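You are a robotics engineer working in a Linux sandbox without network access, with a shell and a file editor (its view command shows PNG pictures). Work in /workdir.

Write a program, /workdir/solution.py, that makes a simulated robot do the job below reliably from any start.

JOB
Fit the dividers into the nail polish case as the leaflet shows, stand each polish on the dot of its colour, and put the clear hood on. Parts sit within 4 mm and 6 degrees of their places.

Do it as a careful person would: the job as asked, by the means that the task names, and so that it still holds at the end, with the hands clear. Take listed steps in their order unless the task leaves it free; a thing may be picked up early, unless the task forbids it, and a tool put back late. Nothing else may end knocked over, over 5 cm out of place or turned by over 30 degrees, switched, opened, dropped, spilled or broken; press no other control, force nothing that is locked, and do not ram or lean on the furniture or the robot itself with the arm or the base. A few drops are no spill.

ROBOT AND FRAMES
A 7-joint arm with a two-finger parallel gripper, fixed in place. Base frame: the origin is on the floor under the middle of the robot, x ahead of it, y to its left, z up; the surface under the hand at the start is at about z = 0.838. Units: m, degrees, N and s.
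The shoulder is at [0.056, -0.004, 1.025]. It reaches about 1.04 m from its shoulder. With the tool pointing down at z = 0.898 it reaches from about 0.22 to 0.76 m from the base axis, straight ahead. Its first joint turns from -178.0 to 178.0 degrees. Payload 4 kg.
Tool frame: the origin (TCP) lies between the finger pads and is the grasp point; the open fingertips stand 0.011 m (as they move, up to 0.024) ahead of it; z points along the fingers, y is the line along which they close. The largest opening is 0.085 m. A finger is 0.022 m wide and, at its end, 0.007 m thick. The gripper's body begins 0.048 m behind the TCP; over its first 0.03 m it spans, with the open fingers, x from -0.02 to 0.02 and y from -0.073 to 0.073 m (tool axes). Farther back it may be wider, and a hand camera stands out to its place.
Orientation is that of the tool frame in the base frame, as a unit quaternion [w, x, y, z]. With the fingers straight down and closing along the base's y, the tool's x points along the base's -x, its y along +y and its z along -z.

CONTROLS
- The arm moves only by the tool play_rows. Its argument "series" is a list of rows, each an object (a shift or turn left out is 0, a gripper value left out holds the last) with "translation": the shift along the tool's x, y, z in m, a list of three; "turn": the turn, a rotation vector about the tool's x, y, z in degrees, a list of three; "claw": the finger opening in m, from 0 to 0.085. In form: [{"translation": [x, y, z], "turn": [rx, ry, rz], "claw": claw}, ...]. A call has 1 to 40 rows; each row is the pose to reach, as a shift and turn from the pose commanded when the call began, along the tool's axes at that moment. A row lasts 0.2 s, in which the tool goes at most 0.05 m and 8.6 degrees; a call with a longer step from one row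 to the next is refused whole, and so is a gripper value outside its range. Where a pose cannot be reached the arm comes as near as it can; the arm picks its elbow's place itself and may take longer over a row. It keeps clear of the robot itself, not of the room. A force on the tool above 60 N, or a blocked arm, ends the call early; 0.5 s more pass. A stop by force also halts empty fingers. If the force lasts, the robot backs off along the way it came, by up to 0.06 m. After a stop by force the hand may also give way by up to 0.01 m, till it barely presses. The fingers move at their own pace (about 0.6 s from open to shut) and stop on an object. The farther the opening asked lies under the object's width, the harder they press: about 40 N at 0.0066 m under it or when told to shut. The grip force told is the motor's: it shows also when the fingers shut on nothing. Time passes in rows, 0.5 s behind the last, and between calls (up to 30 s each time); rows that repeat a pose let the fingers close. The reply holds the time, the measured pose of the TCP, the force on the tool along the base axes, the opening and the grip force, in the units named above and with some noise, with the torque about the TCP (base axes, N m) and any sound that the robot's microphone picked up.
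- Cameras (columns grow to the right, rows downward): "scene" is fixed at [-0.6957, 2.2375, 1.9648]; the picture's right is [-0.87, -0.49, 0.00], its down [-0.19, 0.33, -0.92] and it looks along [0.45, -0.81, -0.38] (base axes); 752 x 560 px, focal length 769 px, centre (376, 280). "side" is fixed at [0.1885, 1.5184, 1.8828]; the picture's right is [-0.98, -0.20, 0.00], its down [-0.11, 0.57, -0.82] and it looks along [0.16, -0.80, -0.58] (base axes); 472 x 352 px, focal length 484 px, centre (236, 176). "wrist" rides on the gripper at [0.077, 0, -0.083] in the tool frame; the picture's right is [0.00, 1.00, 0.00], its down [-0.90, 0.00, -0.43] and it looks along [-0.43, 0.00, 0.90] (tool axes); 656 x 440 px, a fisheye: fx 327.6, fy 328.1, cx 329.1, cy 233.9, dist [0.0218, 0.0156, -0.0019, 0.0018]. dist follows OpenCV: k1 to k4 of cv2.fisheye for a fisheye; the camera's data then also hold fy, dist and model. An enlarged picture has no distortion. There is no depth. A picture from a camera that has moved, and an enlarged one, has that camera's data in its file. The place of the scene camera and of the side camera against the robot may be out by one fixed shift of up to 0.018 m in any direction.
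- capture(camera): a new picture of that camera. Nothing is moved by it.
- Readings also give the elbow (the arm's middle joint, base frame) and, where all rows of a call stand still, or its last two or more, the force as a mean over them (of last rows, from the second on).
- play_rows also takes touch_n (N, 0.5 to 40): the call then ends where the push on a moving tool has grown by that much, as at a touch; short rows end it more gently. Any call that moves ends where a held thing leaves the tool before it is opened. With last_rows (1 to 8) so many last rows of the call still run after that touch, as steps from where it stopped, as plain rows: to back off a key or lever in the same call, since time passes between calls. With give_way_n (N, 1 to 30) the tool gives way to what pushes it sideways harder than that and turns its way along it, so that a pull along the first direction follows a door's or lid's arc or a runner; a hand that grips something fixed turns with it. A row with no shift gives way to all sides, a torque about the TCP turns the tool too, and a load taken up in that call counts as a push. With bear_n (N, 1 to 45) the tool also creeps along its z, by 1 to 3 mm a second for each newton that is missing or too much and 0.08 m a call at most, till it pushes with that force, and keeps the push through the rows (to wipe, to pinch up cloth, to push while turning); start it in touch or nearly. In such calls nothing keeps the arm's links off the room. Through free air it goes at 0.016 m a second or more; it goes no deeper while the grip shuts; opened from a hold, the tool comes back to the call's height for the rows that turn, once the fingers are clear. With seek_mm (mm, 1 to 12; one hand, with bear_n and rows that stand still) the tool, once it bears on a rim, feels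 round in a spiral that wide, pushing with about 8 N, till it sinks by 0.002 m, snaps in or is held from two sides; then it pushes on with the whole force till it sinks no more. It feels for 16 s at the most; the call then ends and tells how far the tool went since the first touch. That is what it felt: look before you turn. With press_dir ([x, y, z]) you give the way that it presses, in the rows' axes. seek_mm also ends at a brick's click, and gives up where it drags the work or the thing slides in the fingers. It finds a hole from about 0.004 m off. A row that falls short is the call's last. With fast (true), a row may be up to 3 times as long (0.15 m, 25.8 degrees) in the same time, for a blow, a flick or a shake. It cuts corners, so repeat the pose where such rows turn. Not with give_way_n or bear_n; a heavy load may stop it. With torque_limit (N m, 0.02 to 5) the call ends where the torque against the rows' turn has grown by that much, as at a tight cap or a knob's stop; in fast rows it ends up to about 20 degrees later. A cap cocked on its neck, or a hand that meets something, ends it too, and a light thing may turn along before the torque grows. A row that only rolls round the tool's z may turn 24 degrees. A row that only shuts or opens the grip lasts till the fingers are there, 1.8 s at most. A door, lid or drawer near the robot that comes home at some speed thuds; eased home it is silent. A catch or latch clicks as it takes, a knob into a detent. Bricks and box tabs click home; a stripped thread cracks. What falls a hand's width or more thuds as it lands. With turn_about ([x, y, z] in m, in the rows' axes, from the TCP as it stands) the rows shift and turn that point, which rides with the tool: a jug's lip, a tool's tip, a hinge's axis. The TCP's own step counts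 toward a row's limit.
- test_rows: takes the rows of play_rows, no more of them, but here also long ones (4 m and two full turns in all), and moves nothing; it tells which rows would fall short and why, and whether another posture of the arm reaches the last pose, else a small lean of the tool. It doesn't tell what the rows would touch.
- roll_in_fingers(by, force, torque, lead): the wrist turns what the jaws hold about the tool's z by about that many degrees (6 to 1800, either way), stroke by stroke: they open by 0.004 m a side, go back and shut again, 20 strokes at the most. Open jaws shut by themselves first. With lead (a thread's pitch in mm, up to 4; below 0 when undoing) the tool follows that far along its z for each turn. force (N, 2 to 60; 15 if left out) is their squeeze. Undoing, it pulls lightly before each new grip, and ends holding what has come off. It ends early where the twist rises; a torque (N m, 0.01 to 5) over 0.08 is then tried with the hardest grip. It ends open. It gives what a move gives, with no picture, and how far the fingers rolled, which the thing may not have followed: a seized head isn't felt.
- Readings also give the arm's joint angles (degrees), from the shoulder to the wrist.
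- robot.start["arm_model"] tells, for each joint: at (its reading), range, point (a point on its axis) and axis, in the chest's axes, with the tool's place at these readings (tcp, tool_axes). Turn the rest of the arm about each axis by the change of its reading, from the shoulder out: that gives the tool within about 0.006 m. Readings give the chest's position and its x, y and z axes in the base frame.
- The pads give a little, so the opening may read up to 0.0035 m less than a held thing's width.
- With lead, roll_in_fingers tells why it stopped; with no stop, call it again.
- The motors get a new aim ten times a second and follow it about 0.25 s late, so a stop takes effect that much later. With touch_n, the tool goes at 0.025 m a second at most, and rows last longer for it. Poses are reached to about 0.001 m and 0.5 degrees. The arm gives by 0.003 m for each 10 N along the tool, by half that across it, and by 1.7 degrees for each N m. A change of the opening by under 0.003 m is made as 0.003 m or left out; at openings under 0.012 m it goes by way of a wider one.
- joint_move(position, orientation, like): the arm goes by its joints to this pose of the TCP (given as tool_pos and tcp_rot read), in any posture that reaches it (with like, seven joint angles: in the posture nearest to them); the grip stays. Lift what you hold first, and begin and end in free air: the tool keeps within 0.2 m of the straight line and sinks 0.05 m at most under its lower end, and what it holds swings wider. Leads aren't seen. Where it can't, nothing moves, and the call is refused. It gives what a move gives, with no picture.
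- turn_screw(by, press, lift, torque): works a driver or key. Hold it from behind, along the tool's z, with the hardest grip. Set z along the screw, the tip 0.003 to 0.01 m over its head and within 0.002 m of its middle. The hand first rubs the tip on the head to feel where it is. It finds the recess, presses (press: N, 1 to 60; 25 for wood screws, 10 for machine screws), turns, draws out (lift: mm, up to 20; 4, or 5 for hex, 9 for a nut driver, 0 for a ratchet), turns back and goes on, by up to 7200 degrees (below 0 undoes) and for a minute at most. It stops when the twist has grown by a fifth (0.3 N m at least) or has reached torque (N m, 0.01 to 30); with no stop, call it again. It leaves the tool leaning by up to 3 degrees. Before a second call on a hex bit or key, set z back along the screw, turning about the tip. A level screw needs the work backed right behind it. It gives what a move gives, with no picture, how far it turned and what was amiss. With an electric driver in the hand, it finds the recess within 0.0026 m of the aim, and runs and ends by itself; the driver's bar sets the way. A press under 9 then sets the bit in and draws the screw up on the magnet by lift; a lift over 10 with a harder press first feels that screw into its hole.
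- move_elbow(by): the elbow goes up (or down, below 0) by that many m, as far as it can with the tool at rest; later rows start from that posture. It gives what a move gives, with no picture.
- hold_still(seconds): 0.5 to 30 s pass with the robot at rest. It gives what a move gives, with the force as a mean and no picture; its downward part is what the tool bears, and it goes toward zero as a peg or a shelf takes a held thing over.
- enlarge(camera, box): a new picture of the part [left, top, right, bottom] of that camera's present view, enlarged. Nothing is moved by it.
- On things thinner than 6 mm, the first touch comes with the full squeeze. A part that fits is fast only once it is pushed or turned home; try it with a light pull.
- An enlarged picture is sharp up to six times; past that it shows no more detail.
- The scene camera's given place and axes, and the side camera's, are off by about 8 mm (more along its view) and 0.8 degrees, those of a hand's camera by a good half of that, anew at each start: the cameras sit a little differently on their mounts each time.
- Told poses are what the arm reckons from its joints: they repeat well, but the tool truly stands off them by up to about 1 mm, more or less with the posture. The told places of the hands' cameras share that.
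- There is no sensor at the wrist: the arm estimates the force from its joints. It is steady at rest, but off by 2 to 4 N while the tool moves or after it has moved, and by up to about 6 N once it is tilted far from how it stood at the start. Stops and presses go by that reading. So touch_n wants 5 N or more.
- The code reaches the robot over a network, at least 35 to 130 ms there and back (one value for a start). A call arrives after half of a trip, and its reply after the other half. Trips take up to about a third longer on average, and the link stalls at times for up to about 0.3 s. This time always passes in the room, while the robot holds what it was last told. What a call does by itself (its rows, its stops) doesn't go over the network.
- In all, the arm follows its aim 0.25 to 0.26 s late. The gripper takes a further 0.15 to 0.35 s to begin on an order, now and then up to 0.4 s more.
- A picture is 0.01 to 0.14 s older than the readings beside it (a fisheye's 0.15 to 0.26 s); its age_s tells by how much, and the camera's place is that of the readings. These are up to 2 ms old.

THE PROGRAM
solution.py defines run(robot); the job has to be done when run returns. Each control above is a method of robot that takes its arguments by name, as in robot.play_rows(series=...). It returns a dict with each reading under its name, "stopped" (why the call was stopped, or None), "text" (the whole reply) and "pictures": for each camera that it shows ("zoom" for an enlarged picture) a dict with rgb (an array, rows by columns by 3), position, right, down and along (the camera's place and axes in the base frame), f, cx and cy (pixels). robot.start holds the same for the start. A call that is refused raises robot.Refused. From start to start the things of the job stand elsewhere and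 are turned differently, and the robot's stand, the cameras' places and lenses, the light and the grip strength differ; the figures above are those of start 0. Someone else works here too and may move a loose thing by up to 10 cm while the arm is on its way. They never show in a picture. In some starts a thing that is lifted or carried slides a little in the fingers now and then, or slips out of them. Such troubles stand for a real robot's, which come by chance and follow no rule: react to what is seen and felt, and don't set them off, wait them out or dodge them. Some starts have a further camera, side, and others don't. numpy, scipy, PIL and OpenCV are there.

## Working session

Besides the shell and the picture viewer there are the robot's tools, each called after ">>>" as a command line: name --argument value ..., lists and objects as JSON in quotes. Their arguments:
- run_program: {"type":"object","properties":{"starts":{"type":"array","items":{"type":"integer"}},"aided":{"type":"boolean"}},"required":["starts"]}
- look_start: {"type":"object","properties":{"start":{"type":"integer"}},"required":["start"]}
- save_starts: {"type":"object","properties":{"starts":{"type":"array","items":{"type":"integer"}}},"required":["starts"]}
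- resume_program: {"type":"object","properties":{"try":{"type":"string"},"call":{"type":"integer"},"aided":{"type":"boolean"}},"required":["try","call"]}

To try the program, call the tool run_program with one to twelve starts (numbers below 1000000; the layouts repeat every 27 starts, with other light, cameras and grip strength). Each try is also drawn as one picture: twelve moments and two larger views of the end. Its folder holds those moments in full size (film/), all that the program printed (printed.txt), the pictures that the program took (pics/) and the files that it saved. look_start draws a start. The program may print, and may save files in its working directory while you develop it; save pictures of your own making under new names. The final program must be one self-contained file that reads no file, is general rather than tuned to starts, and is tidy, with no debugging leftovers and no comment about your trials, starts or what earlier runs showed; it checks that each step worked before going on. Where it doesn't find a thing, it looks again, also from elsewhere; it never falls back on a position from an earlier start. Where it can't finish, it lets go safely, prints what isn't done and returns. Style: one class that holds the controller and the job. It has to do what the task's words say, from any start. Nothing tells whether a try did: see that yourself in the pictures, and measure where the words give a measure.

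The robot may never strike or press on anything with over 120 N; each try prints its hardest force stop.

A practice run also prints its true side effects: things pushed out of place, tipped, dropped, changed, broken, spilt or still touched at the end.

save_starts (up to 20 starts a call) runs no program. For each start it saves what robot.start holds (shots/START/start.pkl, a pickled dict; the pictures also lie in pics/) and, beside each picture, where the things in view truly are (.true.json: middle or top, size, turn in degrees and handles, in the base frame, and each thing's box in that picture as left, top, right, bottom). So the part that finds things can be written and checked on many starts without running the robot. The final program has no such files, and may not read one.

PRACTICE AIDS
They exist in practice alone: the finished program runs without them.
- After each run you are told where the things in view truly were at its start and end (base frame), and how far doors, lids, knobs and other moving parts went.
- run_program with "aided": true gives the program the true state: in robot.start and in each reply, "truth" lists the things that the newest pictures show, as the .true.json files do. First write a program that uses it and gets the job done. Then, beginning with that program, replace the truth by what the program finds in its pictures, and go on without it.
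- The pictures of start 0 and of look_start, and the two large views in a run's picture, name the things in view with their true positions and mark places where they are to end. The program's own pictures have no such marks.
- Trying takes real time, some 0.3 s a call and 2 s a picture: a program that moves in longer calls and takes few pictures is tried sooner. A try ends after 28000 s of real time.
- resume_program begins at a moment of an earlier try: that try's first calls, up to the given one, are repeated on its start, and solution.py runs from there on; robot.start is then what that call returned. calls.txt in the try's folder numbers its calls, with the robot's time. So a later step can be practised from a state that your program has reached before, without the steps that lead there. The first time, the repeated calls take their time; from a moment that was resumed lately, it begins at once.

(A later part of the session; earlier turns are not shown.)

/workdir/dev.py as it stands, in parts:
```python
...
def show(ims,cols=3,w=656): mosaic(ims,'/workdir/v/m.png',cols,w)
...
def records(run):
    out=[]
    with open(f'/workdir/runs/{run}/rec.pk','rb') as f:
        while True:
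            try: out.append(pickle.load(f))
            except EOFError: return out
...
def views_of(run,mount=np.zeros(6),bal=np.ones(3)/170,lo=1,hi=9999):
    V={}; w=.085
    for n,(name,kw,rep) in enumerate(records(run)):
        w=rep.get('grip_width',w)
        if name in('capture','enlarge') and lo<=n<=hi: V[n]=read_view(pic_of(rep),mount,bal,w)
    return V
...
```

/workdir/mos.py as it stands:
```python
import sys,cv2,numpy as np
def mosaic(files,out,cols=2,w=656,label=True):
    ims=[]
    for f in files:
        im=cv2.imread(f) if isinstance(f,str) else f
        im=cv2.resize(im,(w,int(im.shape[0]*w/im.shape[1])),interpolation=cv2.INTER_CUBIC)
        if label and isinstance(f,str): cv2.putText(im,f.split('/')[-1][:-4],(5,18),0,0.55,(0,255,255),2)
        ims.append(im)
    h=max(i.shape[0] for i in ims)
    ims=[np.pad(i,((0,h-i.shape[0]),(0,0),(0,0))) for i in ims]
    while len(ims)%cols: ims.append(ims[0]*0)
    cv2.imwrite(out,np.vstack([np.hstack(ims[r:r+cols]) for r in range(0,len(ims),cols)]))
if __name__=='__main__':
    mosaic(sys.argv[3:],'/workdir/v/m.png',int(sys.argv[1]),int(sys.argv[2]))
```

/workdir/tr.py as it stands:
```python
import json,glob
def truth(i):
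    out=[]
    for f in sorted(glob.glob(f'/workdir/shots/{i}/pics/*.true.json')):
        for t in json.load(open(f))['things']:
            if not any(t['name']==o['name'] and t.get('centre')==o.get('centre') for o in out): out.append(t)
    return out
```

>>> run_program --starts '[126,108,109,110,111,113,117,118]' --aided true

```text
start 126: the program ran to its end; ended at 1333 s after 618 calls; force stops 0; side effects: none; picture: runs/021_start126/film.png
truly, at the start (base frame, m): nail polish case middle [0.542, -0.185, 0.861], turned -98.0 degrees; long grey divider middle [0.651, -0.337, 0.863], turned -2.0 degrees; short brown divider middle [0.648, -0.413, 0.863], turned -2.0 degrees; long grey divider middle [0.649, -0.375, 0.863], turned -2.0 degrees; short brown divider middle [0.646, -0.451, 0.863], turned -2.0 degrees; blue nail polish middle [0.466, 0.215, 0.852], turned -86.0 degrees; yellow nail polish middle [0.559, 0.042, 0.882], turned -86.0 degrees; pink nail polish middle [0.675, -0.025, 0.882], turned -131.0 degrees; teal nail polish middle [0.454, 0.096, 0.852], turned 91.0 degrees; red nail polish middle [0.682, 0.06, 0.882], turned 175.0 degrees; white nail polish middle [0.618, 0.062, 0.882], turned -106.0 degrees; purple nail polish middle [0.584, 0.119, 0.882], turned 172.0 degrees; orange nail polish middle [0.682, 0.11, 0.882], turned -2.0 degrees; green nail polish middle [0.645, 0.214, 0.882], turned 136.0 degrees; clear hood middle [0.643, -0.551, 0.898], turned -92.0 degrees; polish board middle [0.605, 0.105, 0.842], turned -90.0 degrees
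truly, at the end (base frame, m): nail polish case middle [0.542, -0.185, 0.861], turned -98.0 degrees; long grey divider middle [0.561, -0.188, 0.867], turned -98.0 degrees; short brown divider middle [0.539, -0.208, 0.867], turned -8.0 degrees; long grey divider middle [0.522, -0.182, 0.867], turned -98.0 degrees; short brown divider middle [0.546, -0.162, 0.867], turned -8.0 degrees; blue nail polish middle [0.581, -0.191, 0.886], turned 48.0 degrees; yellow nail polish middle [0.496, -0.225, 0.886], turned -110.0 degrees; pink nail polish middle [0.548, -0.138, 0.886], turned -50.0 degrees; teal nail polish middle [0.575, -0.235, 0.886], turned 159.0 degrees; red nail polish middle [0.541, -0.072, 0.853], turned 40.0 degrees; white nail polish middle [0.542, -0.184, 0.886], turned -145.0 degrees; purple nail polish middle [0.589, -0.145, 0.886], turned 176.0 degrees; orange nail polish middle [0.502, -0.179, 0.886], turned -115.0 degrees; green nail polish middle [0.534, -0.232, 0.886], turned 68.0 degrees; clear hood middle [0.423, -0.413, 0.89], turned -92.0 degrees; polish board middle [0.605, 0.105, 0.842], turned -90.0 degrees
truly, parts that move: straightener jaw turns from 0 (shut) to 8 (open) degrees: 8 at the start, 8 to 8 on the way, 8 at the end; steamer nozzle turns from 0 (shut) to 30 (open) degrees: -0 at the start, -0 to -0 on the way, -0 at the end; make-up mirror head turns from 0 (shut) to 25 (open) degrees: 0 at the start, 0 to 0 on the way, 0 at the end; hair straightener switch slides from 0 (shut) to 10 (open) mm: 0 at the start, 0 to 0 on the way, 0 at the end; nail drawer slides from 0 (shut) to 360 (open) mm: 0 at the start, 0 to 0 on the way, 0 at the end; facial steamer power button slides from 0 (shut) to 2 (open) mm: -0 at the start,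 -0 to -0 on the way, -0 at the end; wax warmer dial turns from 0 (shut) to 180 (open) degrees: 0 at the start, 0 to 0 on the way, 0 at the end
Trouble: the hood part slipped out of the fingers
Trouble: the teal part slipped out of the fingers
Trouble: the purple part slipped out of the fingers
Trouble: the red part slipped out of the fingers
Trouble: stopped in row 16: the force on the tool changed by as much as was asked; the commanded pose now lies on the row's line, as far along as the tool got
Trouble: stopped in row 16: the force on the tool changed by as much as was asked; the commanded pose now lies on the row's line, as far along as the tool got
Trouble: stopped in row 16: the force on the tool changed by as much as was asked; the commanded pose now lies on the row's line, as far along as the tool got
Not done: red, hood

start 108: the program ran to its end; ended at 538 s after 244 calls; force stops 0; side effects: none; picture: runs/021_start108/film.png
truly, at the start (base frame, m): nail polish case middle [0.583, -0.1, 0.861], turned -91.0 degrees; long grey divider middle [0.551, -0.233, 0.863], turned -6.0 degrees; short brown divider middle [0.543, -0.309, 0.863], turned -6.0 degrees; long grey divider middle [0.547, -0.271, 0.863], turned -6.0 degrees; short brown divider middle [0.539, -0.346, 0.863], turned -6.0 degrees; blue nail polish middle [0.448, 0.278, 0.852], turned 87.0 degrees; yellow nail polish middle [0.456, 0.219, 0.852], turned 90.0 degrees; pink nail polish middle [0.595, 0.189, 0.882], turned 45.0 degrees; teal nail polish middle [0.531, 0.098, 0.882], turned -63.0 degrees; red nail polish middle [0.45, 0.158, 0.852], turned -86.0 degrees; white nail polish middle [0.674, 0.156, 0.882], turned 102.0 degrees; purple nail polish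 middle [0.681, 0.077, 0.882], turned 11.0 degrees; orange nail polish middle [0.595, 0.056, 0.882], turned 26.0 degrees; green nail polish middle [0.598, 0.134, 0.882], turned 121.0 degrees; clear hood middle [0.528, -0.446, 0.898], turned -96.0 degrees
truly, at the end (base frame, m): nail polish case middle [0.583, -0.1, 0.861], turned -91.0 degrees; long grey divider middle [0.604, -0.1, 0.867], turned -91.0 degrees; short brown divider middle [0.543, -0.309, 0.863], turned -6.0 degrees; long grey divider middle [0.579, -0.112, 0.871], turned -84.0 degrees; short brown divider middle [0.539, -0.347, 0.863], turned -6.0 degrees; blue nail polish middle [0.448, 0.278, 0.852], turned 87.0 degrees; yellow nail polish middle [0.456, 0.219, 0.852], turned 90.0 degrees; pink nail polish middle [0.595, 0.189, 0.882], turned 45.0 degrees; teal nail polish middle [0.531, 0.098, 0.882], turned -63.0 degrees; red nail polish middle [0.45, 0.158, 0.852], turned -86.0 degrees; white nail polish middle [0.674, 0.156, 0.882], turned 102.0 degrees; purple nail polish middle [0.681, 0.077, 0.882], turned 11.0 degrees; orange nail polish middle [0.595, 0.056, 0.882], turned 26.0 degrees; green nail polish middle [0.598, 0.134, 0.882], turned 121.0 degrees; clear hood middle [0.528, -0.446, 0.898], turned -96.0 degrees; steamer nozzle middle [0.696, 0.35, 1.003], turned to -0.0 degrees (shut 0.0, open 30.0)
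truly, parts that move: wax warmer dial turns from 0 (shut) to 180 (open) degrees: 0 at the start, 0 to 0 on the way, 0 at the end; straightener jaw turns from 0 (shut) to 8 (open) degrees: 8 at the start, 8 to 8 on the way, 8 at the end; steamer nozzle turns from 0 (shut) to 30 (open) degrees: -0 at the start, -0 to -0 on the way, -0 at the end; make-up mirror head turns from 0 (shut) to 25 (open) degrees: 0 at the start, 0 to 0 on the way, 0 at the end
Trouble: the grey 2 part slipped out of the fingers
Trouble: the grey 2 part is not in sight
Trouble: the grey 2 part is not in sight
Trouble: the grey 2 part is not in sight
Not done: grey 2, brown 1, brown 2, teal, blue, purple, green, white, pink, yellow, orange, red, hood

start 109: the program ran to its end; ended at 1232 s after 563 calls; force stops 0; side effects: none; picture: runs/021_start109/film.png
truly, at the start (base frame, m): nail polish case middle [0.402, 0.385, 0.861], turned -36.0 degrees; long grey divider middle [0.518, 0.3, 0.863], turned 45.0 degrees; short brown divider middle [0.571, 0.246, 0.863], turned 45.0 degrees; long grey divider middle [0.545, 0.273, 0.863], turned 45.0 degrees; short brown divider middle [0.598, 0.219, 0.863], turned 45.0 degrees; blue nail polish middle [0.237, 0.625, 0.882], turned -142.0 degrees; yellow nail polish middle [0.191, 0.457, 0.852], turned 133.0 degrees; pink nail polish middle [0.155, 0.486, 0.852], turned 134.0 degrees; teal nail polish middle [0.389, 0.557, 0.882], turned -97.0 degrees; red nail polish middle [0.291, 0.45, 0.882], turned -134.0 degrees; white nail polish middle [0.166, 0.697, 0.882], turned -45.0 degrees; purple nail polish middle [0.305, 0.617, 0.882], turned -120.0 degrees; orange nail polish middle [0.26, 0.574, 0.882],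 turned 138.0 degrees; green nail polish middle [0.251, 0.686, 0.882], turned 67.0 degrees; clear hood middle [0.669, 0.148, 0.898], turned -45.0 degrees; polish board middle [0.247, 0.608, 0.842], turned -45.0 degrees
truly, at the end (base frame, m): nail polish case middle [0.402, 0.385, 0.861], turned -36.0 degrees; long grey divider middle [0.413, 0.401, 0.867], turned -36.0 degrees; short brown divider middle [0.421, 0.371, 0.867], turned 54.0 degrees; long grey divider middle [0.39, 0.369, 0.867], turned -36.0 degrees; short brown divider middle [0.383, 0.398, 0.867], turned 54.0 degrees; blue nail polish middle [0.425, 0.418, 0.886], turned -165.0 degrees; yellow nail polish middle [0.191, 0.457, 0.852], turned 133.0 degrees; pink nail polish middle [0.155, 0.486, 0.852], turned 134.0 degrees; teal nail polish middle [0.463, 0.391, 0.886], turned 167.0 degrees; red nail polish middle [0.291, 0.45, 0.882], turned -134.0 degrees; white nail polish middle [0.091, 0.511, 0.853], turned -43.0 degrees; purple nail polish middle [0.388, 0.446, 0.886], turned -171.0 degrees; orange nail polish middle [0.26, 0.574, 0.882], turned 138.0 degrees; green nail polish middle [0.439, 0.359, 0.886], turned 30.0 degrees; clear hood middle [0.544, -0.005, 0.89], turned -46.0 degrees; polish board middle [0.247, 0.608, 0.842], turned -45.0 degrees
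truly, parts that move: wax warmer dial turns from 0 (shut) to 180 (open) degrees: 0 at the start, 0 to 0 on the way, 0 at the end; straightener jaw turns from 0 (shut) to 8 (open) degrees: 8 at the start, 8 to 8 on the way, 8 at the end; steamer nozzle turns from 0 (shut) to 30 (open) degrees: -0 at the start, -0 to -0 on the way, -0 at the end; make-up mirror head turns from 0 (shut) to 25 (open) degrees: 0 at the start, 0 to 0 on the way, 0 at the end; facial steamer power button slides from 0 (shut) to 2 (open) mm: -0 at the start, -0 to -0 on the way, -0 at the end
Trouble: the hood part slipped out of the fingers
Trouble: the blue part slipped out of the fingers
Trouble: the white part slipped out of the fingers
Trouble: the white part is not in sight
Trouble: the white part is not in sight
Trouble: the arm fell short
Not done: white, pink, yellow, orange, red, hood

start 110: the program ran to its end; ended at 1304 s after 627 calls; force stops 0; side effects: none; picture: runs/021_start110/film.png
truly, at the start (base frame, m): nail polish case middle [0.477, 0.418, 0.861], turned -45.0 degrees; long grey divider middle [0.594, 0.332, 0.863], turned 40.0 degrees; short brown divider middle [0.643, 0.274, 0.863], turned 40.0 degrees; long grey divider middle [0.618, 0.303, 0.863], turned 40.0 degrees; short brown divider middle [0.668, 0.245, 0.863], turned 40.0 degrees; blue nail polish middle [0.193, 0.669, 0.882], turned -81.0 degrees; yellow nail polish middle [0.256, 0.64, 0.882], turned 117.0 degrees; pink nail polish middle [0.355, 0.687, 0.882], turned -10.0 degrees; teal nail polish middle [0.429, 0.576, 0.882], turned -133.0 degrees; red nail polish middle [0.362, 0.482, 0.882], turned -45.0 degrees; white nail polish middle [0.288, 0.546,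 0.882], turned 95.0 degrees; purple nail polish middle [0.387, 0.622, 0.882], turned 116.0 degrees; orange nail polish middle [0.377, 0.555, 0.882], turned -32.0 degrees; green nail polish middle [0.236, 0.728, 0.882], turned 61.0 degrees; clear hood middle [0.732, 0.169, 0.898], turned -50.0 degrees
truly, at the end (base frame, m): nail polish case middle [0.477, 0.418, 0.861], turned -45.0 degrees; long grey divider middle [0.491, 0.432, 0.867], turned -45.0 degrees; short brown divider middle [0.494, 0.402, 0.867], turned 45.0 degrees; long grey divider middle [0.463, 0.405, 0.867], turned -45.0 degrees; short brown divider middle [0.46, 0.435, 0.867], turned 45.0 degrees; blue nail polish middle [0.505, 0.447, 0.886], turned -95.0 degrees; yellow nail polish middle [0.481, 0.358, 0.886], turned 45.0 degrees; pink nail polish middle [0.445, 0.452, 0.886], turned -39.0 degrees; teal nail polish middle [0.538, 0.414, 0.886], turned -88.0 degrees; red nail polish middle [0.362, 0.482, 0.882], turned -45.0 degrees; white nail polish middle [0.477, 0.419, 0.886], turned 81.0 degrees; purple nail polish middle [0.473, 0.479, 0.886], turned 71.0 degrees; orange nail polish middle [0.448, 0.392, 0.886], turned -56.0 degrees; clear hood middle [0.55, 0.052, 0.89], turned -53.0 degrees; steamer nozzle middle [0.244, 0.811, 1.003], turned to -0.0 degrees (shut 0.0, open 30.0); cuticle oil bottle middle [0.493, 0.859, 1.287], turned -40.0 degrees
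truly, parts that move: wax warmer dial turns from 0 (shut) to 180 (open) degrees: 0 at the start, 0 to 0 on the way, 0 at the end; straightener jaw turns from 0 (shut) to 8 (open) degrees: 8 at the start, 8 to 8 on the way, 8 at the end; steamer nozzle turns from 0 (shut) to 30 (open) degrees: -0 at the start, -0 to -0 on the way, -0 at the end; make-up mirror head turns from 0 (shut) to 25 (open) degrees: 0 at the start, 0 to 0 on the way, 0 at the end; facial steamer power button slides from 0 (shut) to 2 (open) mm: -0 at the start, -0 to -0 on the way, -0 at the end; nail drawer slides from 0 (shut) to 360 (open) mm: 0 at the start, 0 to 0 on the way, 0 at the end
Trouble: the hood part slipped out of the fingers
Trouble: the green part slipped out of the fingers
Trouble: the yellow part slipped out of the fingers
Trouble: the orange part slipped out of the fingers
Trouble: the orange part is not in sight
Trouble: the orange part is not in sight
Trouble: the orange part is not in sight
Not done: orange, red, hood

start 111: the program ran to its end; ended at 324 s after 122 calls; force stops 0; side effects: none; picture: runs/021_start111/film.png
truly, at the start (base frame, m): nail polish case middle [0.367, 0.434, 0.861], turned -43.0 degrees; long grey divider middle [0.437, 0.309, 0.863], turned 50.0 degrees; short brown divider middle [0.496, 0.261, 0.863], turned 50.0 degrees; long grey divider middle [0.466, 0.285, 0.863], turned 50.0 degrees; short brown divider middle [0.525, 0.237, 0.863], turned 50.0 degrees; blue nail polish middle [0.068, 0.683, 0.882], turned 59.0 degrees; yellow nail polish middle [0.153, 0.494, 0.852], turned 137.0 degrees; pink nail polish middle [0.129, 0.76, 0.882], turned 47.0 degrees; teal nail polish middle [0.355, 0.598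, 0.882], turned 67.0 degrees; red nail polish middle [0.26, 0.496, 0.882], turned 137.0 degrees; white nail polish middle [0.202, 0.641, 0.882], turned 35.0 degrees; purple nail polish middle [0.151, 0.703, 0.882], turned 165.0 degrees; orange nail polish middle [0.235, 0.688, 0.882], turned 56.0 degrees; green nail polish middle [0.312, 0.637, 0.882], turned 6.0 degrees; clear hood middle [0.602, 0.173, 0.898], turned -40.0 degrees; divider board middle [0.542, 0.223, 0.848], turned -40.0 degrees
truly, at the end (base frame, m): nail polish case middle [0.367, 0.434, 0.861], turned -43.0 degrees; long grey divider middle [0.437, 0.309, 0.863], turned 50.0 degrees; short brown divider middle [0.496, 0.261, 0.863], turned 50.0 degrees; long grey divider middle [0.466, 0.285, 0.863], turned 50.0 degrees; short brown divider middle [0.525, 0.237, 0.863], turned 50.0 degrees; blue nail polish middle [0.068, 0.683, 0.882], turned 59.0 degrees; yellow nail polish middle [0.153, 0.494, 0.852], turned 137.0 degrees; pink nail polish middle [0.129, 0.76, 0.882], turned 47.0 degrees; teal nail polish middle [0.355, 0.598, 0.882], turned 67.0 degrees; red nail polish middle [0.26, 0.496, 0.882], turned 137.0 degrees; white nail polish middle [0.202, 0.641, 0.882], turned 35.0 degrees; purple nail polish middle [0.151, 0.703, 0.882], turned 165.0 degrees; orange nail polish middle [0.235, 0.688, 0.882], turned 56.0 degrees; green nail polish middle [0.312, 0.637, 0.882], turned 6.0 degrees; clear hood middle [0.602, 0.173, 0.898], turned -40.0 degrees; steamer nozzle middle [0.138, 0.846, 1.003], turned to -0.0 degrees (shut 0.0, open 30.0)
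truly, parts that move: wax warmer dial turns from 0 (shut) to 180 (open) degrees: 0 at the start, 0 to 0 on the way, 0 at the end; straightener jaw turns from 0 (shut) to 8 (open) degrees: 8 at the start, 8 to 8 on the way, 8 at the end; steamer nozzle turns from 0 (shut) to 30 (open) degrees: -0 at the start, -0 to -0 on the way, -0 at the end; make-up mirror head turns from 0 (shut) to 25 (open) degrees: 0 at the start, 0 to 0 on the way, 0 at the end
Trouble: the grey 1 part is not in sight
Trouble: the case is not in sight
Trouble: the case is not in sight
Trouble: the case is not in sight
Not done: grey 1, grey 2, brown 1, brown 2, teal, blue, purple, green, white, pink, yellow, orange, red, hood

start 113: the program ran to its end; ended at 1317 s after 609 calls; force stops 0; side effects: none; picture: runs/021_start113/film.png
truly, at the start (base frame, m): nail polish case middle [0.55, 0.05, 0.861], turned -90.0 degrees; long grey divider middle [0.505, -0.096, 0.863], turned 11.0 degrees; short brown divider middle [0.519, -0.17, 0.863], turned 11.0 degrees; long grey divider middle [0.512, -0.133, 0.863], turned 11.0 degrees; short brown divider middle [0.526, -0.208, 0.863], turned 11.0 degrees; blue nail polish middle [0.422, 0.44, 0.852], turned 90.0 degrees; yellow nail polish middle [0.405, 0.374, 0.852], turned -89.0 degrees; pink nail polish middle [0.628, 0.448, 0.882], turned -125.0 degrees; teal nail polish middle [0.628, 0.38, 0.882], turned -166.0 degrees; red nail polish middle [0.507, 0.229, 0.882], turned -19.0 degrees; white nail polish middle [0.591, 0.165, 0.882], turned 119.0 degrees; purple nail polish middle [0.515, 0.315, 0.882], turned 55.0 degrees; orange nail polish middle [0.629, 0.232, 0.882], turned 126.0 degrees; green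 nail polish middle [0.612, 0.321, 0.882], turned -18.0 degrees; clear hood middle [0.544, -0.306, 0.898], turned -79.0 degrees; divider board middle [0.53, -0.229, 0.848], turned -79.0 degrees
truly, at the end (base frame, m): nail polish case middle [0.55, 0.05, 0.861], turned -90.0 degrees; long grey divider middle [0.57, 0.049, 0.867], turned 90.0 degrees; short brown divider middle [0.55, 0.027, 0.867], turned 0.0 degrees; long grey divider middle [0.53, 0.049, 0.867], turned 90.0 degrees; short brown divider middle [0.55, 0.072, 0.867], turned 0.0 degrees; blue nail polish middle [0.589, 0.049, 0.886], turned -109.0 degrees; yellow nail polish middle [0.51, 0.004, 0.886], turned 54.0 degrees; pink nail polish middle [0.55, 0.096, 0.886], turned -118.0 degrees; teal nail polish middle [0.59, 0.004, 0.886], turned 103.0 degrees; red nail polish middle [0.51, 0.097, 0.886], turned -51.0 degrees; white nail polish middle [0.551, 0.05, 0.886], turned 5.0 degrees; purple nail polish middle [0.59, 0.096, 0.886], turned -170.0 degrees; orange nail polish middle [0.512, 0.049, 0.886], turned -39.0 degrees; green nail polish middle [0.55, 0.004, 0.886], turned -95.0 degrees; clear hood middle [0.551, 0.049, 0.902], turned -90.0 degrees; straightener jaw middle [0.75, -0.021, 0.886], turned to 8.0 degrees (shut 0.0, open 8.0)
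truly, parts that move: straightener jaw turns from 0 (shut) to 8 (open) degrees: 8 at the start, 8 to 8 on the way, 8 at the end; wax warmer dial turns from 0 (shut) to 180 (open) degrees: 0 at the start, 0 to 0 on the way, 0 at the end; steamer nozzle turns from 0 (shut) to 30 (open) degrees: -0 at the start, -0 to -0 on the way, -0 at the end; make-up mirror head turns from 0 (shut) to 25 (open) degrees: 0 at the start, 0 to 0 on the way, 0 at the end; facial steamer power button slides from 0 (shut) to 2 (open) mm: -0 at the start, -0 to -0 on the way, -0 at the end; nail drawer slides from 0 (shut) to 360 (open) mm: 0 at the start, 0 to 0 on the way, 0 at the end
Trouble: the hood part slipped out of the fingers
Trouble: the purple part slipped out of the fingers
Trouble: the white part slipped out of the fingers
Trouble: the pink part slipped out of the fingers
Trouble: the fingers missed the hood part
The case is assembled.

start 117: the program ran to its end; ended at 849 s after 422 calls; force stops 0; side effects: none; picture: runs/021_start117/film.png
truly, at the start (base frame, m): nail polish case middle [0.498, 0.01, 0.861], turned -91.0 degrees; long grey divider middle [0.481, -0.121, 0.863], turned -1.0 degrees; short brown divider middle [0.479, -0.197, 0.863], turned -1.0 degrees; long grey divider middle [0.48, -0.159, 0.863], turned -1.0 degrees; short brown divider middle [0.478, -0.235, 0.863], turned -1.0 degrees; blue nail polish middle [0.49, 0.373, 0.882], turned -87.0 degrees; yellow nail polish middle [0.407, 0.314, 0.852], turned -88.0 degrees; pink nail polish middle [0.521, 0.286, 0.882], turned 109.0 degrees; teal nail polish middle [0.511, 0.136, 0.882], turned -165.0 degrees; red nail polish middle [0.588, 0.268, 0.882], turned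 165.0 degrees; white nail polish middle [0.553, 0.377, 0.882], turned -87.0 degrees; purple nail polish middle [0.516, 0.206, 0.882], turned -11.0 degrees; orange nail polish middle [0.628, 0.212, 0.882], turned 60.0 degrees; green nail polish middle [0.6, 0.369, 0.882], turned 177.0 degrees; clear hood middle [0.476, -0.335, 0.898], turned -91.0 degrees; divider board middle [0.478, -0.257, 0.848], turned -91.0 degrees
truly, at the end (base frame, m): nail polish case middle [0.498, 0.01, 0.861], turned -91.0 degrees; long grey divider middle [0.518, 0.009, 0.867], turned 89.0 degrees; short brown divider middle [0.498, -0.014, 0.867], turned -1.0 degrees; long grey divider middle [0.478, 0.01, 0.867], turned 89.0 degrees; short brown divider middle [0.498, 0.033, 0.867], turned -1.0 degrees; blue nail polish middle [0.49, 0.373, 0.882], turned -87.0 degrees; yellow nail polish middle [0.407, 0.314, 0.852], turned -88.0 degrees; pink nail polish middle [0.521, 0.286, 0.882], turned 109.0 degrees; teal nail polish middle [0.536, 0.015, 0.886], turned 90.0 degrees; red nail polish middle [0.588, 0.268, 0.882], turned 165.0 degrees; white nail polish middle [0.553, 0.377, 0.882], turned -87.0 degrees; purple nail polish middle [0.516, 0.206, 0.882], turned -11.0 degrees; orange nail polish middle [0.628, 0.212, 0.882], turned 60.0 degrees; green nail polish middle [0.6, 0.369, 0.882], turned 177.0 degrees; clear hood middle [0.31, -0.35, 0.89], turned -92.0 degrees; steamer nozzle middle [0.646, 0.45, 1.003], turned to -0.0 degrees (shut 0.0, open 30.0)
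truly, parts that move: wax warmer dial turns from 0 (shut) to 180 (open) degrees: 0 at the start, 0 to 0 on the way, 0 at the end; straightener jaw turns from 0 (shut) to 8 (open) degrees: 8 at the start, 8 to 8 on the way, 8 at the end; steamer nozzle turns from 0 (shut) to 30 (open) degrees: -0 at the start, -0 to -0 on the way, -0 at the end; make-up mirror head turns from 0 (shut) to 25 (open) degrees: 0 at the start, 0 to 0 on the way, 0 at the end
Trouble: the hood part slipped out of the fingers
Trouble: the teal part slipped out of the fingers
Trouble: the teal part is not in sight
Trouble: the teal part is not in sight
Trouble: the teal part is not in sight
Not done: teal, blue, purple, green, white, pink, yellow, orange, red, hood

start 118: the program ran to its end; ended at 1128 s after 542 calls; force stops 0; side effects: none; picture: runs/021_start118/film.png
truly, at the start (base frame, m): nail polish case middle [0.46, 0.389, 0.861], turned -45.0 degrees; long grey divider middle [0.564, 0.276, 0.863], turned 32.0 degrees; short brown divider middle [0.604, 0.211, 0.863], turned 32.0 degrees; long grey divider middle [0.584, 0.243, 0.863], turned 32.0 degrees; short brown divider middle [0.624, 0.179, 0.863], turned 32.0 degrees; blue nail polish middle [0.316, 0.637, 0.882], turned -54.0 degrees; yellow nail polish middle [0.216, 0.545, 0.882], turned -134.0 degrees; pink nail polish middle [0.226, 0.718, 0.882], turned -16.0 degrees; teal nail polish middle [0.391, 0.554, 0.882], turned 77.0 degrees; red nail polish middle [0.351, 0.438, 0.882], turned 75.0 degrees; white nail polish middle [0.277, 0.526, 0.882], turned 102.0 degrees; purple nail polish middle [0.262, 0.6, 0.882], turned 18.0 degrees; orange nail polish middle [0.371, 0.491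, 0.882], turned -45.0 degrees; green nail polish middle [0.322, 0.559, 0.882], turned 142.0 degrees; clear hood middle [0.677, 0.094, 0.898], turned -58.0 degrees; divider board middle [0.636, 0.16, 0.848], turned -58.0 degrees
truly, at the end (base frame, m): nail polish case middle [0.46, 0.389, 0.861], turned -45.0 degrees; long grey divider middle [0.474, 0.403, 0.867], turned -45.0 degrees; short brown divider middle [0.476, 0.372, 0.867], turned 45.0 degrees; long grey divider middle [0.445, 0.374, 0.867], turned -45.0 degrees; short brown divider middle [0.443, 0.405, 0.867], turned 45.0 degrees; blue nail polish middle [0.486, 0.418, 0.886], turned -178.0 degrees; yellow nail polish middle [0.216, 0.545, 0.882], turned -134.0 degrees; pink nail polish middle [0.226, 0.718, 0.882], turned -16.0 degrees; teal nail polish middle [0.521, 0.385, 0.886], turned 107.0 degrees; red nail polish middle [0.35, 0.437, 0.882], turned 76.0 degrees; white nail polish middle [0.277, 0.526, 0.882], turned 102.0 degrees; purple nail polish middle [0.456, 0.451, 0.886], turned 34.0 degrees; orange nail polish middle [0.375, 0.548, 0.861], turned 14.0 degrees; green nail polish middle [0.45, 0.375, 0.892], turned 137.0 degrees; clear hood middle [0.395, 0.011, 0.89], turned -42.0 degrees; steamer nozzle middle [0.209, 0.775, 1.003], turned to -0.0 degrees (shut 0.0, open 30.0)
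truly, parts that move: wax warmer dial turns from 0 (shut) to 180 (open) degrees: 0 at the start, 0 to 0 on the way, 0 at the end; straightener jaw turns from 0 (shut) to 8 (open) degrees: 8 at the start, 8 to 8 on the way, 8 at the end; steamer nozzle turns from 0 (shut) to 30 (open) degrees: -0 at the start, -0 to -0 on the way, -0 at the end; make-up mirror head turns from 0 (shut) to 25 (open) degrees: 0 at the start, 0 to 0 on the way, 0 at the end
Trouble: the hood part slipped out of the fingers
Trouble: the blue part slipped out of the fingers
Trouble: the blue part slipped out of the fingers
Trouble: the green part slipped out of the fingers
Trouble: the green part is not in sight
Trouble: the green part is not in sight
Trouble: the green part is not in sight
Not done: green, white, pink, yellow, orange, red, hood
```

```bash
cd /workdir; grep -v "play\|route" runs/021_start111/log.txt | cut -c1-220 | head -50; cat > t42.py <<'E'
from dev import *
R=records('021_start111'); V=views_of('021_start111'); print(list(V))
ks=list(V)[:12]
show([V[k].rgb[:,:,::-1].copy() for k in ks],4,480)
E
python3 t42.py
```

```text
[5]    straighten [ 2. -6.  2. 94.  0. 72. -0.]
[6] case 0.0 0.1509 [423.7 350.7 850. ] yaw 58.8 tilt [-0.  0.]
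[8] case 45.0 0.9086 [368.4 428.8 850. ] yaw -42.7 tilt [-0.  0.]
[27] mount [-2.62  0.51  0.76] [ 0.56 -0.51  0.46] [367.4 434.7 850. ] yaw -43.3 tilt [0. 0.] row [344.5 409.4 838. ] yaw -42.0 tilt [0. 0.]
[29]    refused
[29]    straighten [ 91.  21. -16.  63.   7.  77.  -5.]
[32]    refused
[32]    straighten [ 60.   7. -36.  82.   5.  72.  -4.]
[35]    straighten [72. -6. -4. 94. -1. 73.  1.]
[44]    straighten [ 6.  6.  3. 81. -0. 73.  1.]
[59] hood 0.3602 [603.8 175.5 839.6] yaw 140.4 tilt [ 0.1 -0.1]
[59] grey [0.18, 0.11, 0.08, 0.06, 0.06, 0.05, 0.04, 0.0]
[59] brown [0.16, 0.15, 0.11, 0.11, 0.1, 0.09, 0.07, 0.04]
[59] candidate teal 0.3985 [355.7 599.1 844.5] yaw -0.0 tilt [ 0. -0.]
[59] candidate blue 0.3507 [ 67.6 685.  844.3] yaw -0.0 tilt [0. 0.]
[59] candidate purple 0.2337 [151.5 704.7 842.2] yaw -0.0 tilt [0. 0.]
[65]   inspected 0.2971 [151.4 703.9 844.9] yaw 0.0 tilt [-0.  0.]
[65] candidate green 0.3741 [313.3 637.3 843.9] yaw -0.0 tilt [ 0. -0.]
[65] candidate white 0.4005 [202.5 641.9 846.5] yaw -0.0 tilt [-0. -0.]
[71]   inspected 0.4114 [202.3 641.2 846.9] yaw -0.0 tilt [-0.  0.]
[71] candidate pink 0.2605 [151.7 704.2 847.7] yaw -0.0 tilt [ 0. -0.]
[77]   inspected 0.0328 [151.1 705.9 841.2] yaw 0.0 tilt [ 0. -0.]
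[77] candidate pink 0.1854 [129.5 761.1 845.6] yaw 0.0 tilt [-0.  0.]
[83]   inspected 0.1313 [129.3 761.4 845.4] yaw -0.0 tilt [0. 0.]
[83] candidate pink 0.0808 [  64.8 1002.9  842.5] yaw 0.0 tilt [ 0. -0.]
[85]   inspected 0.1085 [  60.4 1011.   856.5] yaw -45.0 tilt [-40.5  40.5]
[85] candidate pink 0.0079 [  92.7 1192.6  858.5] yaw 175.3 tilt [57.1 -4.7]
[85]   inspected 0.0 None
[85] candidate yellow 0.4965 [179.4 520.8 851.1] yaw 133.8 tilt [ 39.6 -41.4]
[85] candidate orange 0.2567 [498.5 638.5 859.5] yaw -143.7 tilt [46.2 33.9]
[89]   inspected 0.0421 [490.9 638.2 855.3] yaw -137.3 tilt [42.1 38.9]
[89] candidate orange 0.1114 [-489.7  333.5  859.6] yaw -123.6 tilt [31.7 47.7]
[90] rise_over the arm fell short
[92]    refused
[92]    straighten [  91.   54. -136.   92.   65.  118.  -65.]
[95]    refused
[95]    straighten [  91.   54. -135.   92.   65.  117.  -65.]
[96]   inspected 0.0 [-502.4  290.7  841. ] yaw 0.0 tilt [0. 0.]
[96] candidate orange 0.1039 [235.4 688.3 845.4] yaw -0.0 tilt [-0.  0.]
[97] rise_over the arm fell short
[99]    straighten [66. 42. -1. 31.  1. 77. -0.]
[102]   inspected 0.0917 [226.9 702.7 841.3] yaw 0.0 tilt [ 0. -0.]
[102] candidate orange 0.025 [  40.2 1040.7  857.3] yaw 10.2 tilt [-56.4 -10.1]
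[104]   inspected 0.0 [  49.4 1041.2  856. ] yaw -129.6 tilt [36.5 44.1]
[104] candidate red 0.3616 [261.  497.4 843.5] yaw -0.0 tilt [0. 0.]
[104] TROUBLE the grey 1 part is not in sight
[108] TROUBLE the case is not in sight
[112] TROUBLE the case is not in sight
[116] TROUBLE the case is not in sight
[6, 8, 10, 12, 14, 16, 18, 20, 22, 24, 26, 30, 33, 36, 38, 40, 42, 45, 47, 49, 51, 53, 55, 57, 59, 61, 63, 65, 67, 69, 71, 73, 75, 77, 79, 81, 83, 85, 87, 89, 93, 96, 100, 102, 104, 105, 108, 109, 112, 113, 116, 117]
```

View /workdir/v/m.png

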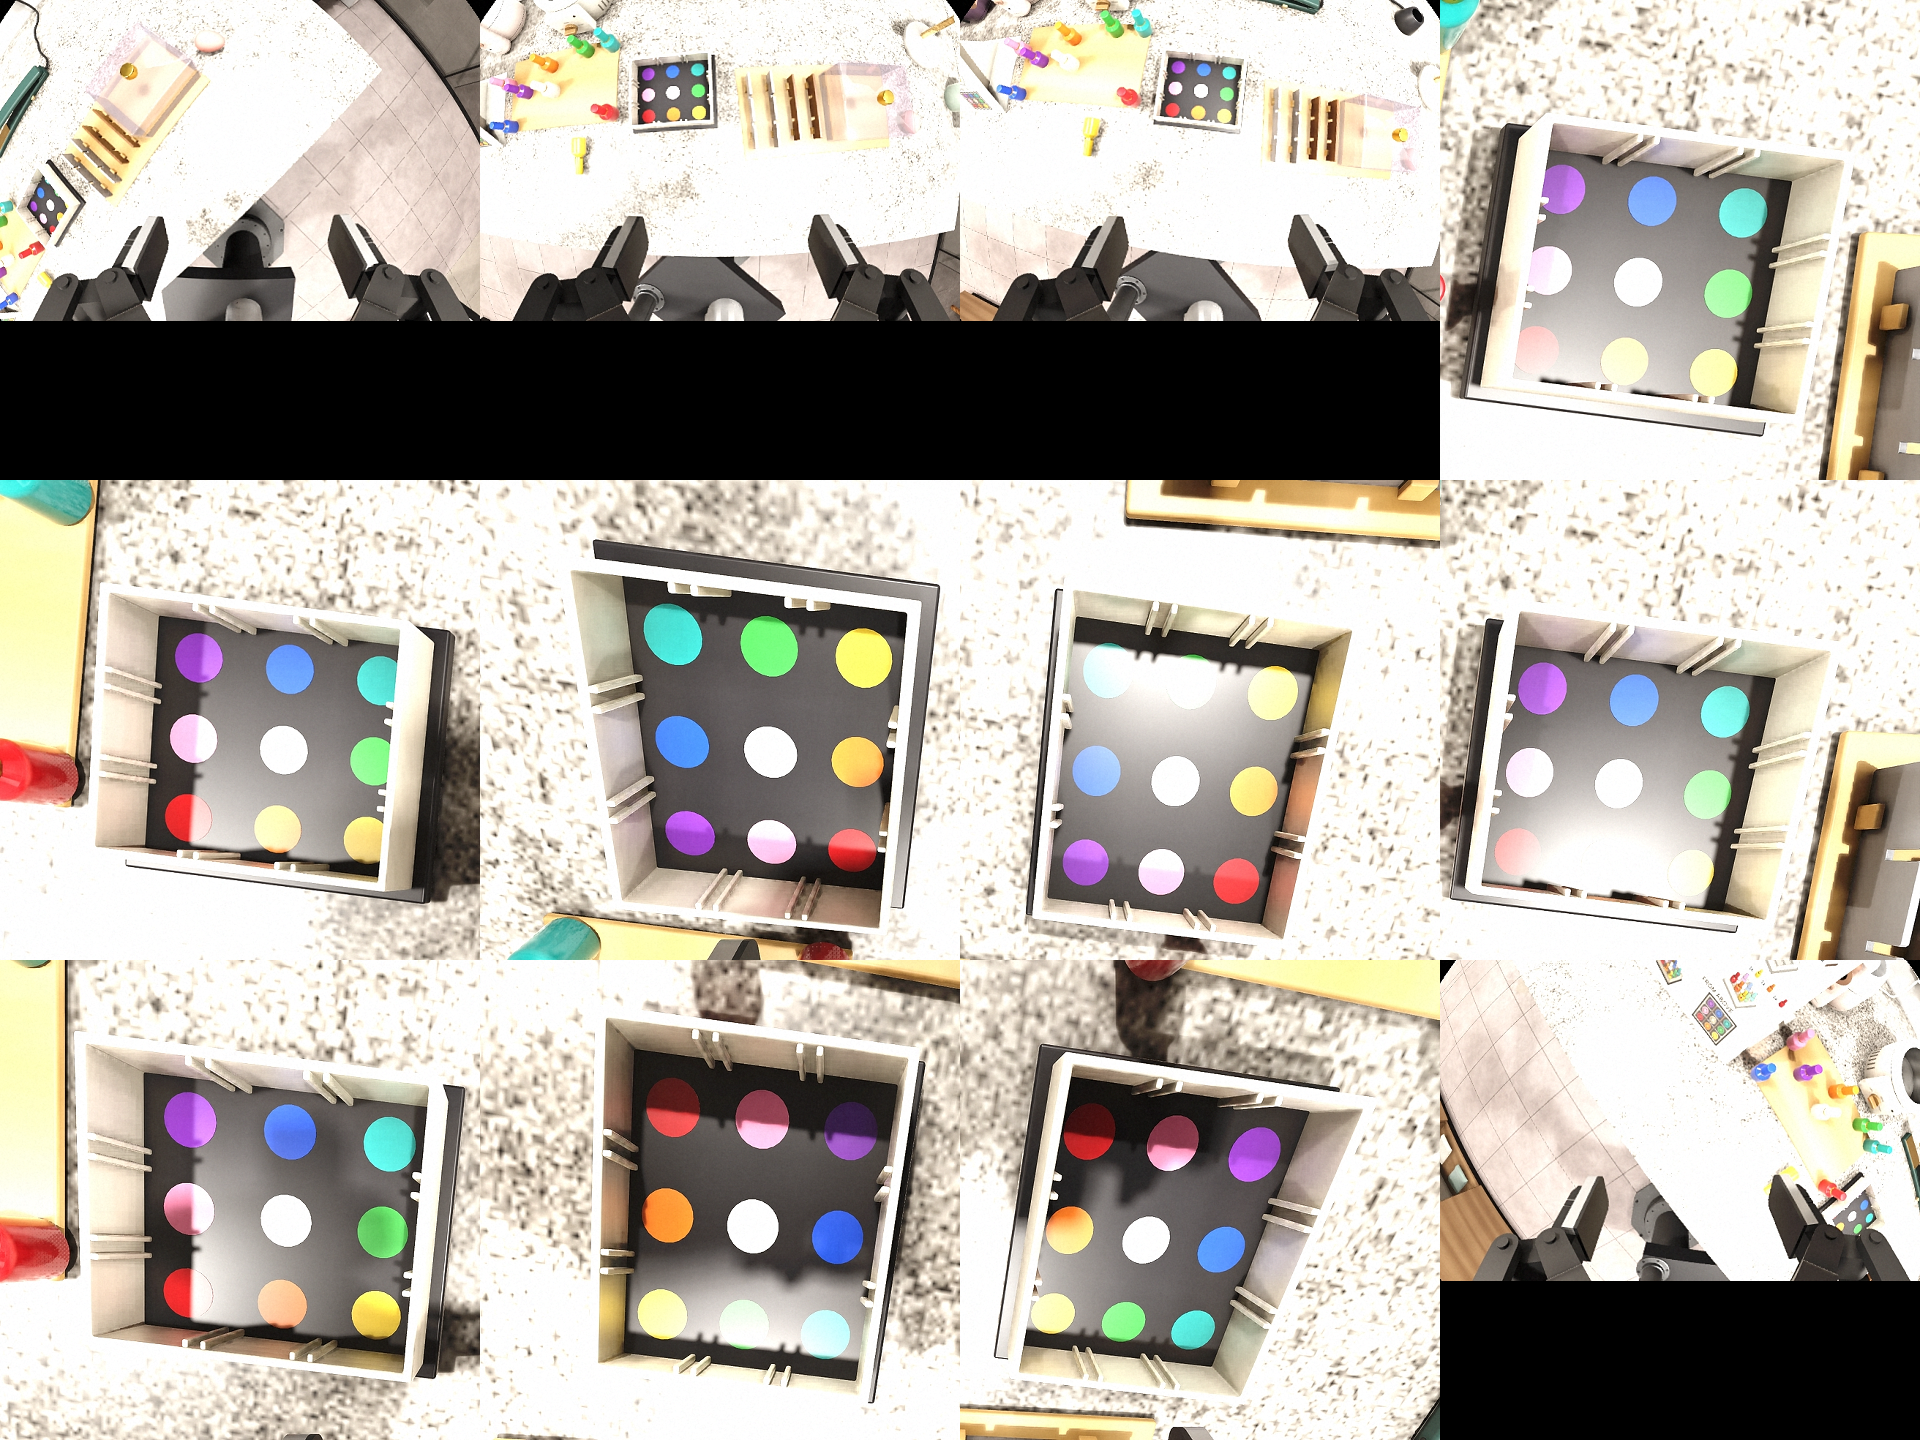

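>>> save_starts --starts '[1000,1001,1002,1003,1004,1005,1006,1007,1008,1009,1010,1011,1012,1013,1014,1015,1016,1017,1018,1019]'

```text
shots/1000: start.pkl, pics/000_scene.true.json, pics/000_wrist.true.json, pics/000_side.true.json
shots/1001: start.pkl, pics/000_scene.true.json, pics/000_wrist.true.json, pics/000_side.true.json
shots/1002: start.pkl, pics/000_scene.true.json, pics/000_wrist.true.json, pics/000_side.true.json
shots/1003: start.pkl, pics/000_scene.true.json, pics/000_wrist.true.json, pics/000_side.true.json
shots/1004: start.pkl, pics/000_scene.true.json, pics/000_wrist.true.json, pics/000_side.true.json
shots/1005: start.pkl, pics/000_scene.true.json, pics/000_wrist.true.json, pics/000_side.true.json
shots/1006: start.pkl, pics/000_scene.true.json, pics/000_wrist.true.json, pics/000_side.true.json
shots/1007: start.pkl, pics/000_scene.true.json, pics/000_wrist.true.json, pics/000_side.true.json
shots/1008: start.pkl, pics/000_scene.true.json, pics/000_wrist.true.json, pics/000_side.true.json
shots/1009: start.pkl, pics/000_scene.true.json, pics/000_wrist.true.json, pics/000_side.true.json
shots/1010: start.pkl, pics/000_scene.true.json, pics/000_wrist.true.json, pics/000_side.true.json
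shots/1011: start.pkl, pics/000_scene.true.json, pics/000_wrist.true.json, pics/000_side.true.json
shots/1012: start.pkl, pics/000_scene.true.json, pics/000_wrist.true.json, pics/000_side.true.json
shots/1013: start.pkl, pics/000_scene.true.json, pics/000_wrist.true.json, pics/000_side.true.json
shots/1014: start.pkl, pics/000_scene.true.json, pics/000_wrist.true.json, pics/000_side.true.json
shots/1015: start.pkl, pics/000_scene.true.json, pics/000_wrist.true.json, pics/000_side.true.json
shots/1016: start.pkl, pics/000_scene.true.json, pics/000_wrist.true.json, pics/000_side.true.json
shots/1017: start.pkl, pics/000_scene.true.json, pics/000_wrist.true.json, pics/000_side.true.json
shots/1018: start.pkl, pics/000_scene.true.json, pics/000_wrist.true.json, pics/000_side.true.json
shots/1019: start.pkl, pics/000_scene.true.json, pics/000_wrist.true.json, pics/000_side.true.json
```

>>> save_starts --starts '[1020,1021,1022,1023,1024,1025,1026,1027,1028,1029,1030,1031,1032,1033,1034,1035,1036,1037,1038,1039]'

```text
shots/1020: start.pkl, pics/000_scene.true.json, pics/000_wrist.true.json
shots/1021: start.pkl, pics/000_scene.true.json, pics/000_wrist.true.json, pics/000_side.true.json
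shots/1022: start.pkl, pics/000_scene.true.json, pics/000_wrist.true.json, pics/000_side.true.json
shots/1023: start.pkl, pics/000_scene.true.json, pics/000_wrist.true.json, pics/000_side.true.json
shots/1024: start.pkl, pics/000_scene.true.json, pics/000_wrist.true.json, pics/000_side.true.json
shots/1025: start.pkl, pics/000_scene.true.json, pics/000_wrist.true.json, pics/000_side.true.json
shots/1026: start.pkl, pics/000_scene.true.json, pics/000_wrist.true.json, pics/000_side.true.json
shots/1027: start.pkl, pics/000_scene.true.json, pics/000_wrist.true.json, pics/000_side.true.json
shots/1028: start.pkl, pics/000_scene.true.json, pics/000_wrist.true.json, pics/000_side.true.json
shots/1029: start.pkl, pics/000_scene.true.json, pics/000_wrist.true.json, pics/000_side.true.json
shots/1030: start.pkl, pics/000_scene.true.json, pics/000_wrist.true.json, pics/000_side.true.json
shots/1031: start.pkl, pics/000_scene.true.json, pics/000_wrist.true.json, pics/000_side.true.json
shots/1032: start.pkl, pics/000_scene.true.json, pics/000_wrist.true.json, pics/000_side.true.json
shots/1033: start.pkl, pics/000_scene.true.json, pics/000_wrist.true.json
shots/1034: start.pkl, pics/000_scene.true.json, pics/000_wrist.true.json
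shots/1035: start.pkl, pics/000_scene.true.json, pics/000_wrist.true.json, pics/000_side.true.json
shots/1036: start.pkl, pics/000_scene.true.json, pics/000_wrist.true.json, pics/000_side.true.json
shots/1037: start.pkl, pics/000_scene.true.json, pics/000_wrist.true.json, pics/000_side.true.json
shots/1038: start.pkl, pics/000_scene.true.json, pics/000_wrist.true.json, pics/000_side.true.json
shots/1039: start.pkl, pics/000_scene.true.json, pics/000_wrist.true.json, pics/000_side.true.json
```

```bash
cd /workdir; cat > t43.py <<'E'
from dev import *
rows=[]; ims=[]
for d in sorted(glob.glob('shots/*'),key=lambda d:int(d.split('/')[1])):
    s=int(d.split('/')[1]); st=pickle.load(open(d+'/start.pkl','rb')); p=st['pictures']['wrist']['rgb']
    c=p.reshape(-1,3); b=c[c.min(1)>60]; clip=(b.max(1)>=250).mean()
    rows.append((s,np.median(b,0),clip)); 
    if s>=1000:
        im=cv2.resize(p[:,:,::-1],(240,160),interpolation=cv2.INTER_AREA); cv2.putText(im,str(s),(2,14),0,.5,(0,0,255),2); ims.append(im)
for s,m,c in sorted(rows,key=lambda r:r[1].mean()): print(s,s%27,m.astype(int),round(c,2),end=' | ')
print()
show(ims,8,240)
# counter brightness in recorded runs
out=[]
for f in sorted(glob.glob('runs/*/room.pk')):
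    try: bal=pickle.load(open(f,'rb'))[4]; out.append((int((1/bal).mean()),f.split('/')[1][-8:].strip('_tar s'),(1/bal).round().astype(int).tolist()))
    except Exception as e: pass
print(sorted(out))
E
python3 t43.py
```

```text
3 3 [131 129 124] 0.0 | 1016 17 [141 134 125] 0.0 | 1019 20 [148 137 127] 0.0 | 1012 13 [145 137 132] 0.0 | 23 23 [147 139 129] 0.0 | 22 22 [147 140 134] 0.0 | 1001 2 [144 140 138] 0.0 | 1005 6 [148 139 135] 0.0 | 1003 4 [156 142 128] 0.0 | 1022 23 [150 143 134] 0.0 | 1030 4 [156 141 132] 0.0 | 1034 8 [147 144 141] 0.0 | 14 14 [154 145 135] 0.0 | 19 19 [158 145 132] 0.0 | 10 10 [158 145 133] 0.0 | 11 11 [156 145 138] 0.0 | 12 12 [156 148 142] 0.0 | 1002 3 [158 147 142] 0.0 | 7 7 [153 150 146] 0.0 | 1023 24 [158 152 140] 0.0 | 1013 14 [159 149 144] 0.0 | 5 5 [161 150 143] 0.0 | 1007 8 [162 152 140] 0.0 | 1018 19 [161 152 141] 0.0 | 1 1 [159 152 144] 0.0 | 4 4 [164 152 141] 0.0 | 0 0 [163 152 144] 0.0 | 8 8 [161 152 146] 0.0 | 1004 5 [164 155 145] 0.0 | 16 16 [173 155 137] 0.0 | 17 17 [165 156 145] 0.0 | 1000 1 [162 157 147] 0.0 | 1015 16 [163 157 147] 0.0 | 24 24 [165 156 147] 0.0 | 1020 21 [163 156 153] 0.0 | 1036 10 [166 158 149] 0.0 | 21 21 [163 158 153] 0.0 | 1032 6 [168 160 146] 0.0 | 1029 3 [164 161 150] 0.0 | 20 20 [165 159 152] 0.0 | 1028 2 [171 162 146] 0.0 | 1037 11 [171 159 152] 0.0 | 1027 1 [175 163 147] 0.0 | 1033 7 [167 161 157] 0.0 | 1009 10 [171 164 151] 0.0 | 15 15 [163 162 162] 0.0 | 2 2 [172 164 153] 0.0 | 1038 12 [171 164 155] 0.0 | 6 6 [171 165 156] 0.0 | 25 25 [171 164 157] 0.0 | 1010 11 [178 165 153] 0.0 | 1014 15 [172 166 158] 0.0 | 1035 9 [176 164 156] 0.0 | 1006 7 [182 166 156] 0.0 | 1011 12 [182 168 157] 0.0 | 1026 0 [174 168 165] 0.0 | 18 18 [175 169 168] 0.0 | 1024 25 [176 170 167] 0.0 | 26 26 [180 174 170] 0.0 | 1021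 22 [185 174 165] 0.0 | 1008 9 [185 176 169] 0.0 | 1031 5 [190 180 171] 0.0 | 1039 13 [186 180 177] 0.0 | 1025 26 [172 186 195] 0.01 | 9 9 [194 190 188] 0.01 | 13 13 [202 192 185] 0.01 | 1017 18 [215 206 198] 0.12 | 
[(145, '126', [154, 146, 137]), (147, '22', [155, 147, 141]), (147, '22', [155, 147, 141]), (150, '28', [152, 152, 148]), (150, '98', [154, 150, 146]), (153, '36', [161, 152, 146]), (154, '108', [163, 157, 144]), (154, '38', [167, 155, 142]), (156, '32', [166, 155, 147]), (157, '87', [170, 156, 145]), (158, '30', [164, 159, 153]), (158, '71', [172, 157, 145]), (158, '84', [166, 158, 151]), (159, '58', [167, 160, 150]), (161, '118', [165, 162, 156]), (165, '112', [167, 166, 163]), (165, '117', [174, 166, 156]), (165, '78', [175, 166, 154]), (166, '110', [169, 167, 163]), (166, '4_start0', [177, 167, 156]), (166, '77', [180, 166, 154]), (167, '88', [173, 167, 163]), (167, '90', [179, 165, 159]), (168, '96', [178, 167, 159]), (169, '105', [181, 169, 157]), (171, '113', [182, 173, 158]), (171, '67', [181, 172, 161]), (172, '109', [184, 173, 160]), (172, '114', [182, 171, 163]), (173, '34', [188, 173, 159]), (175, '69', [189, 175, 161]), (179, '62', [193, 180, 165]), (180, '33', [197, 179, 165]), (181, '83', [185, 183, 176]), (182, '99', [178, 183, 187]), (183, '31', [189, 183, 177]), (183, '73', [192, 183, 176]), (183, '86', [193, 184, 173]), (184, '39', [199, 183, 170]), (185, '82', [192, 186, 177]), (189, '81', [199, 189, 179]), (191, '29', [209, 192, 174]), (199, '37', [207, 197, 193]), (201, '29', [220, 202, 182]), (202, '115', [206, 203, 197]), (206, '100', [217, 207, 196]), (253, '111', [255, 254, 251])]
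```

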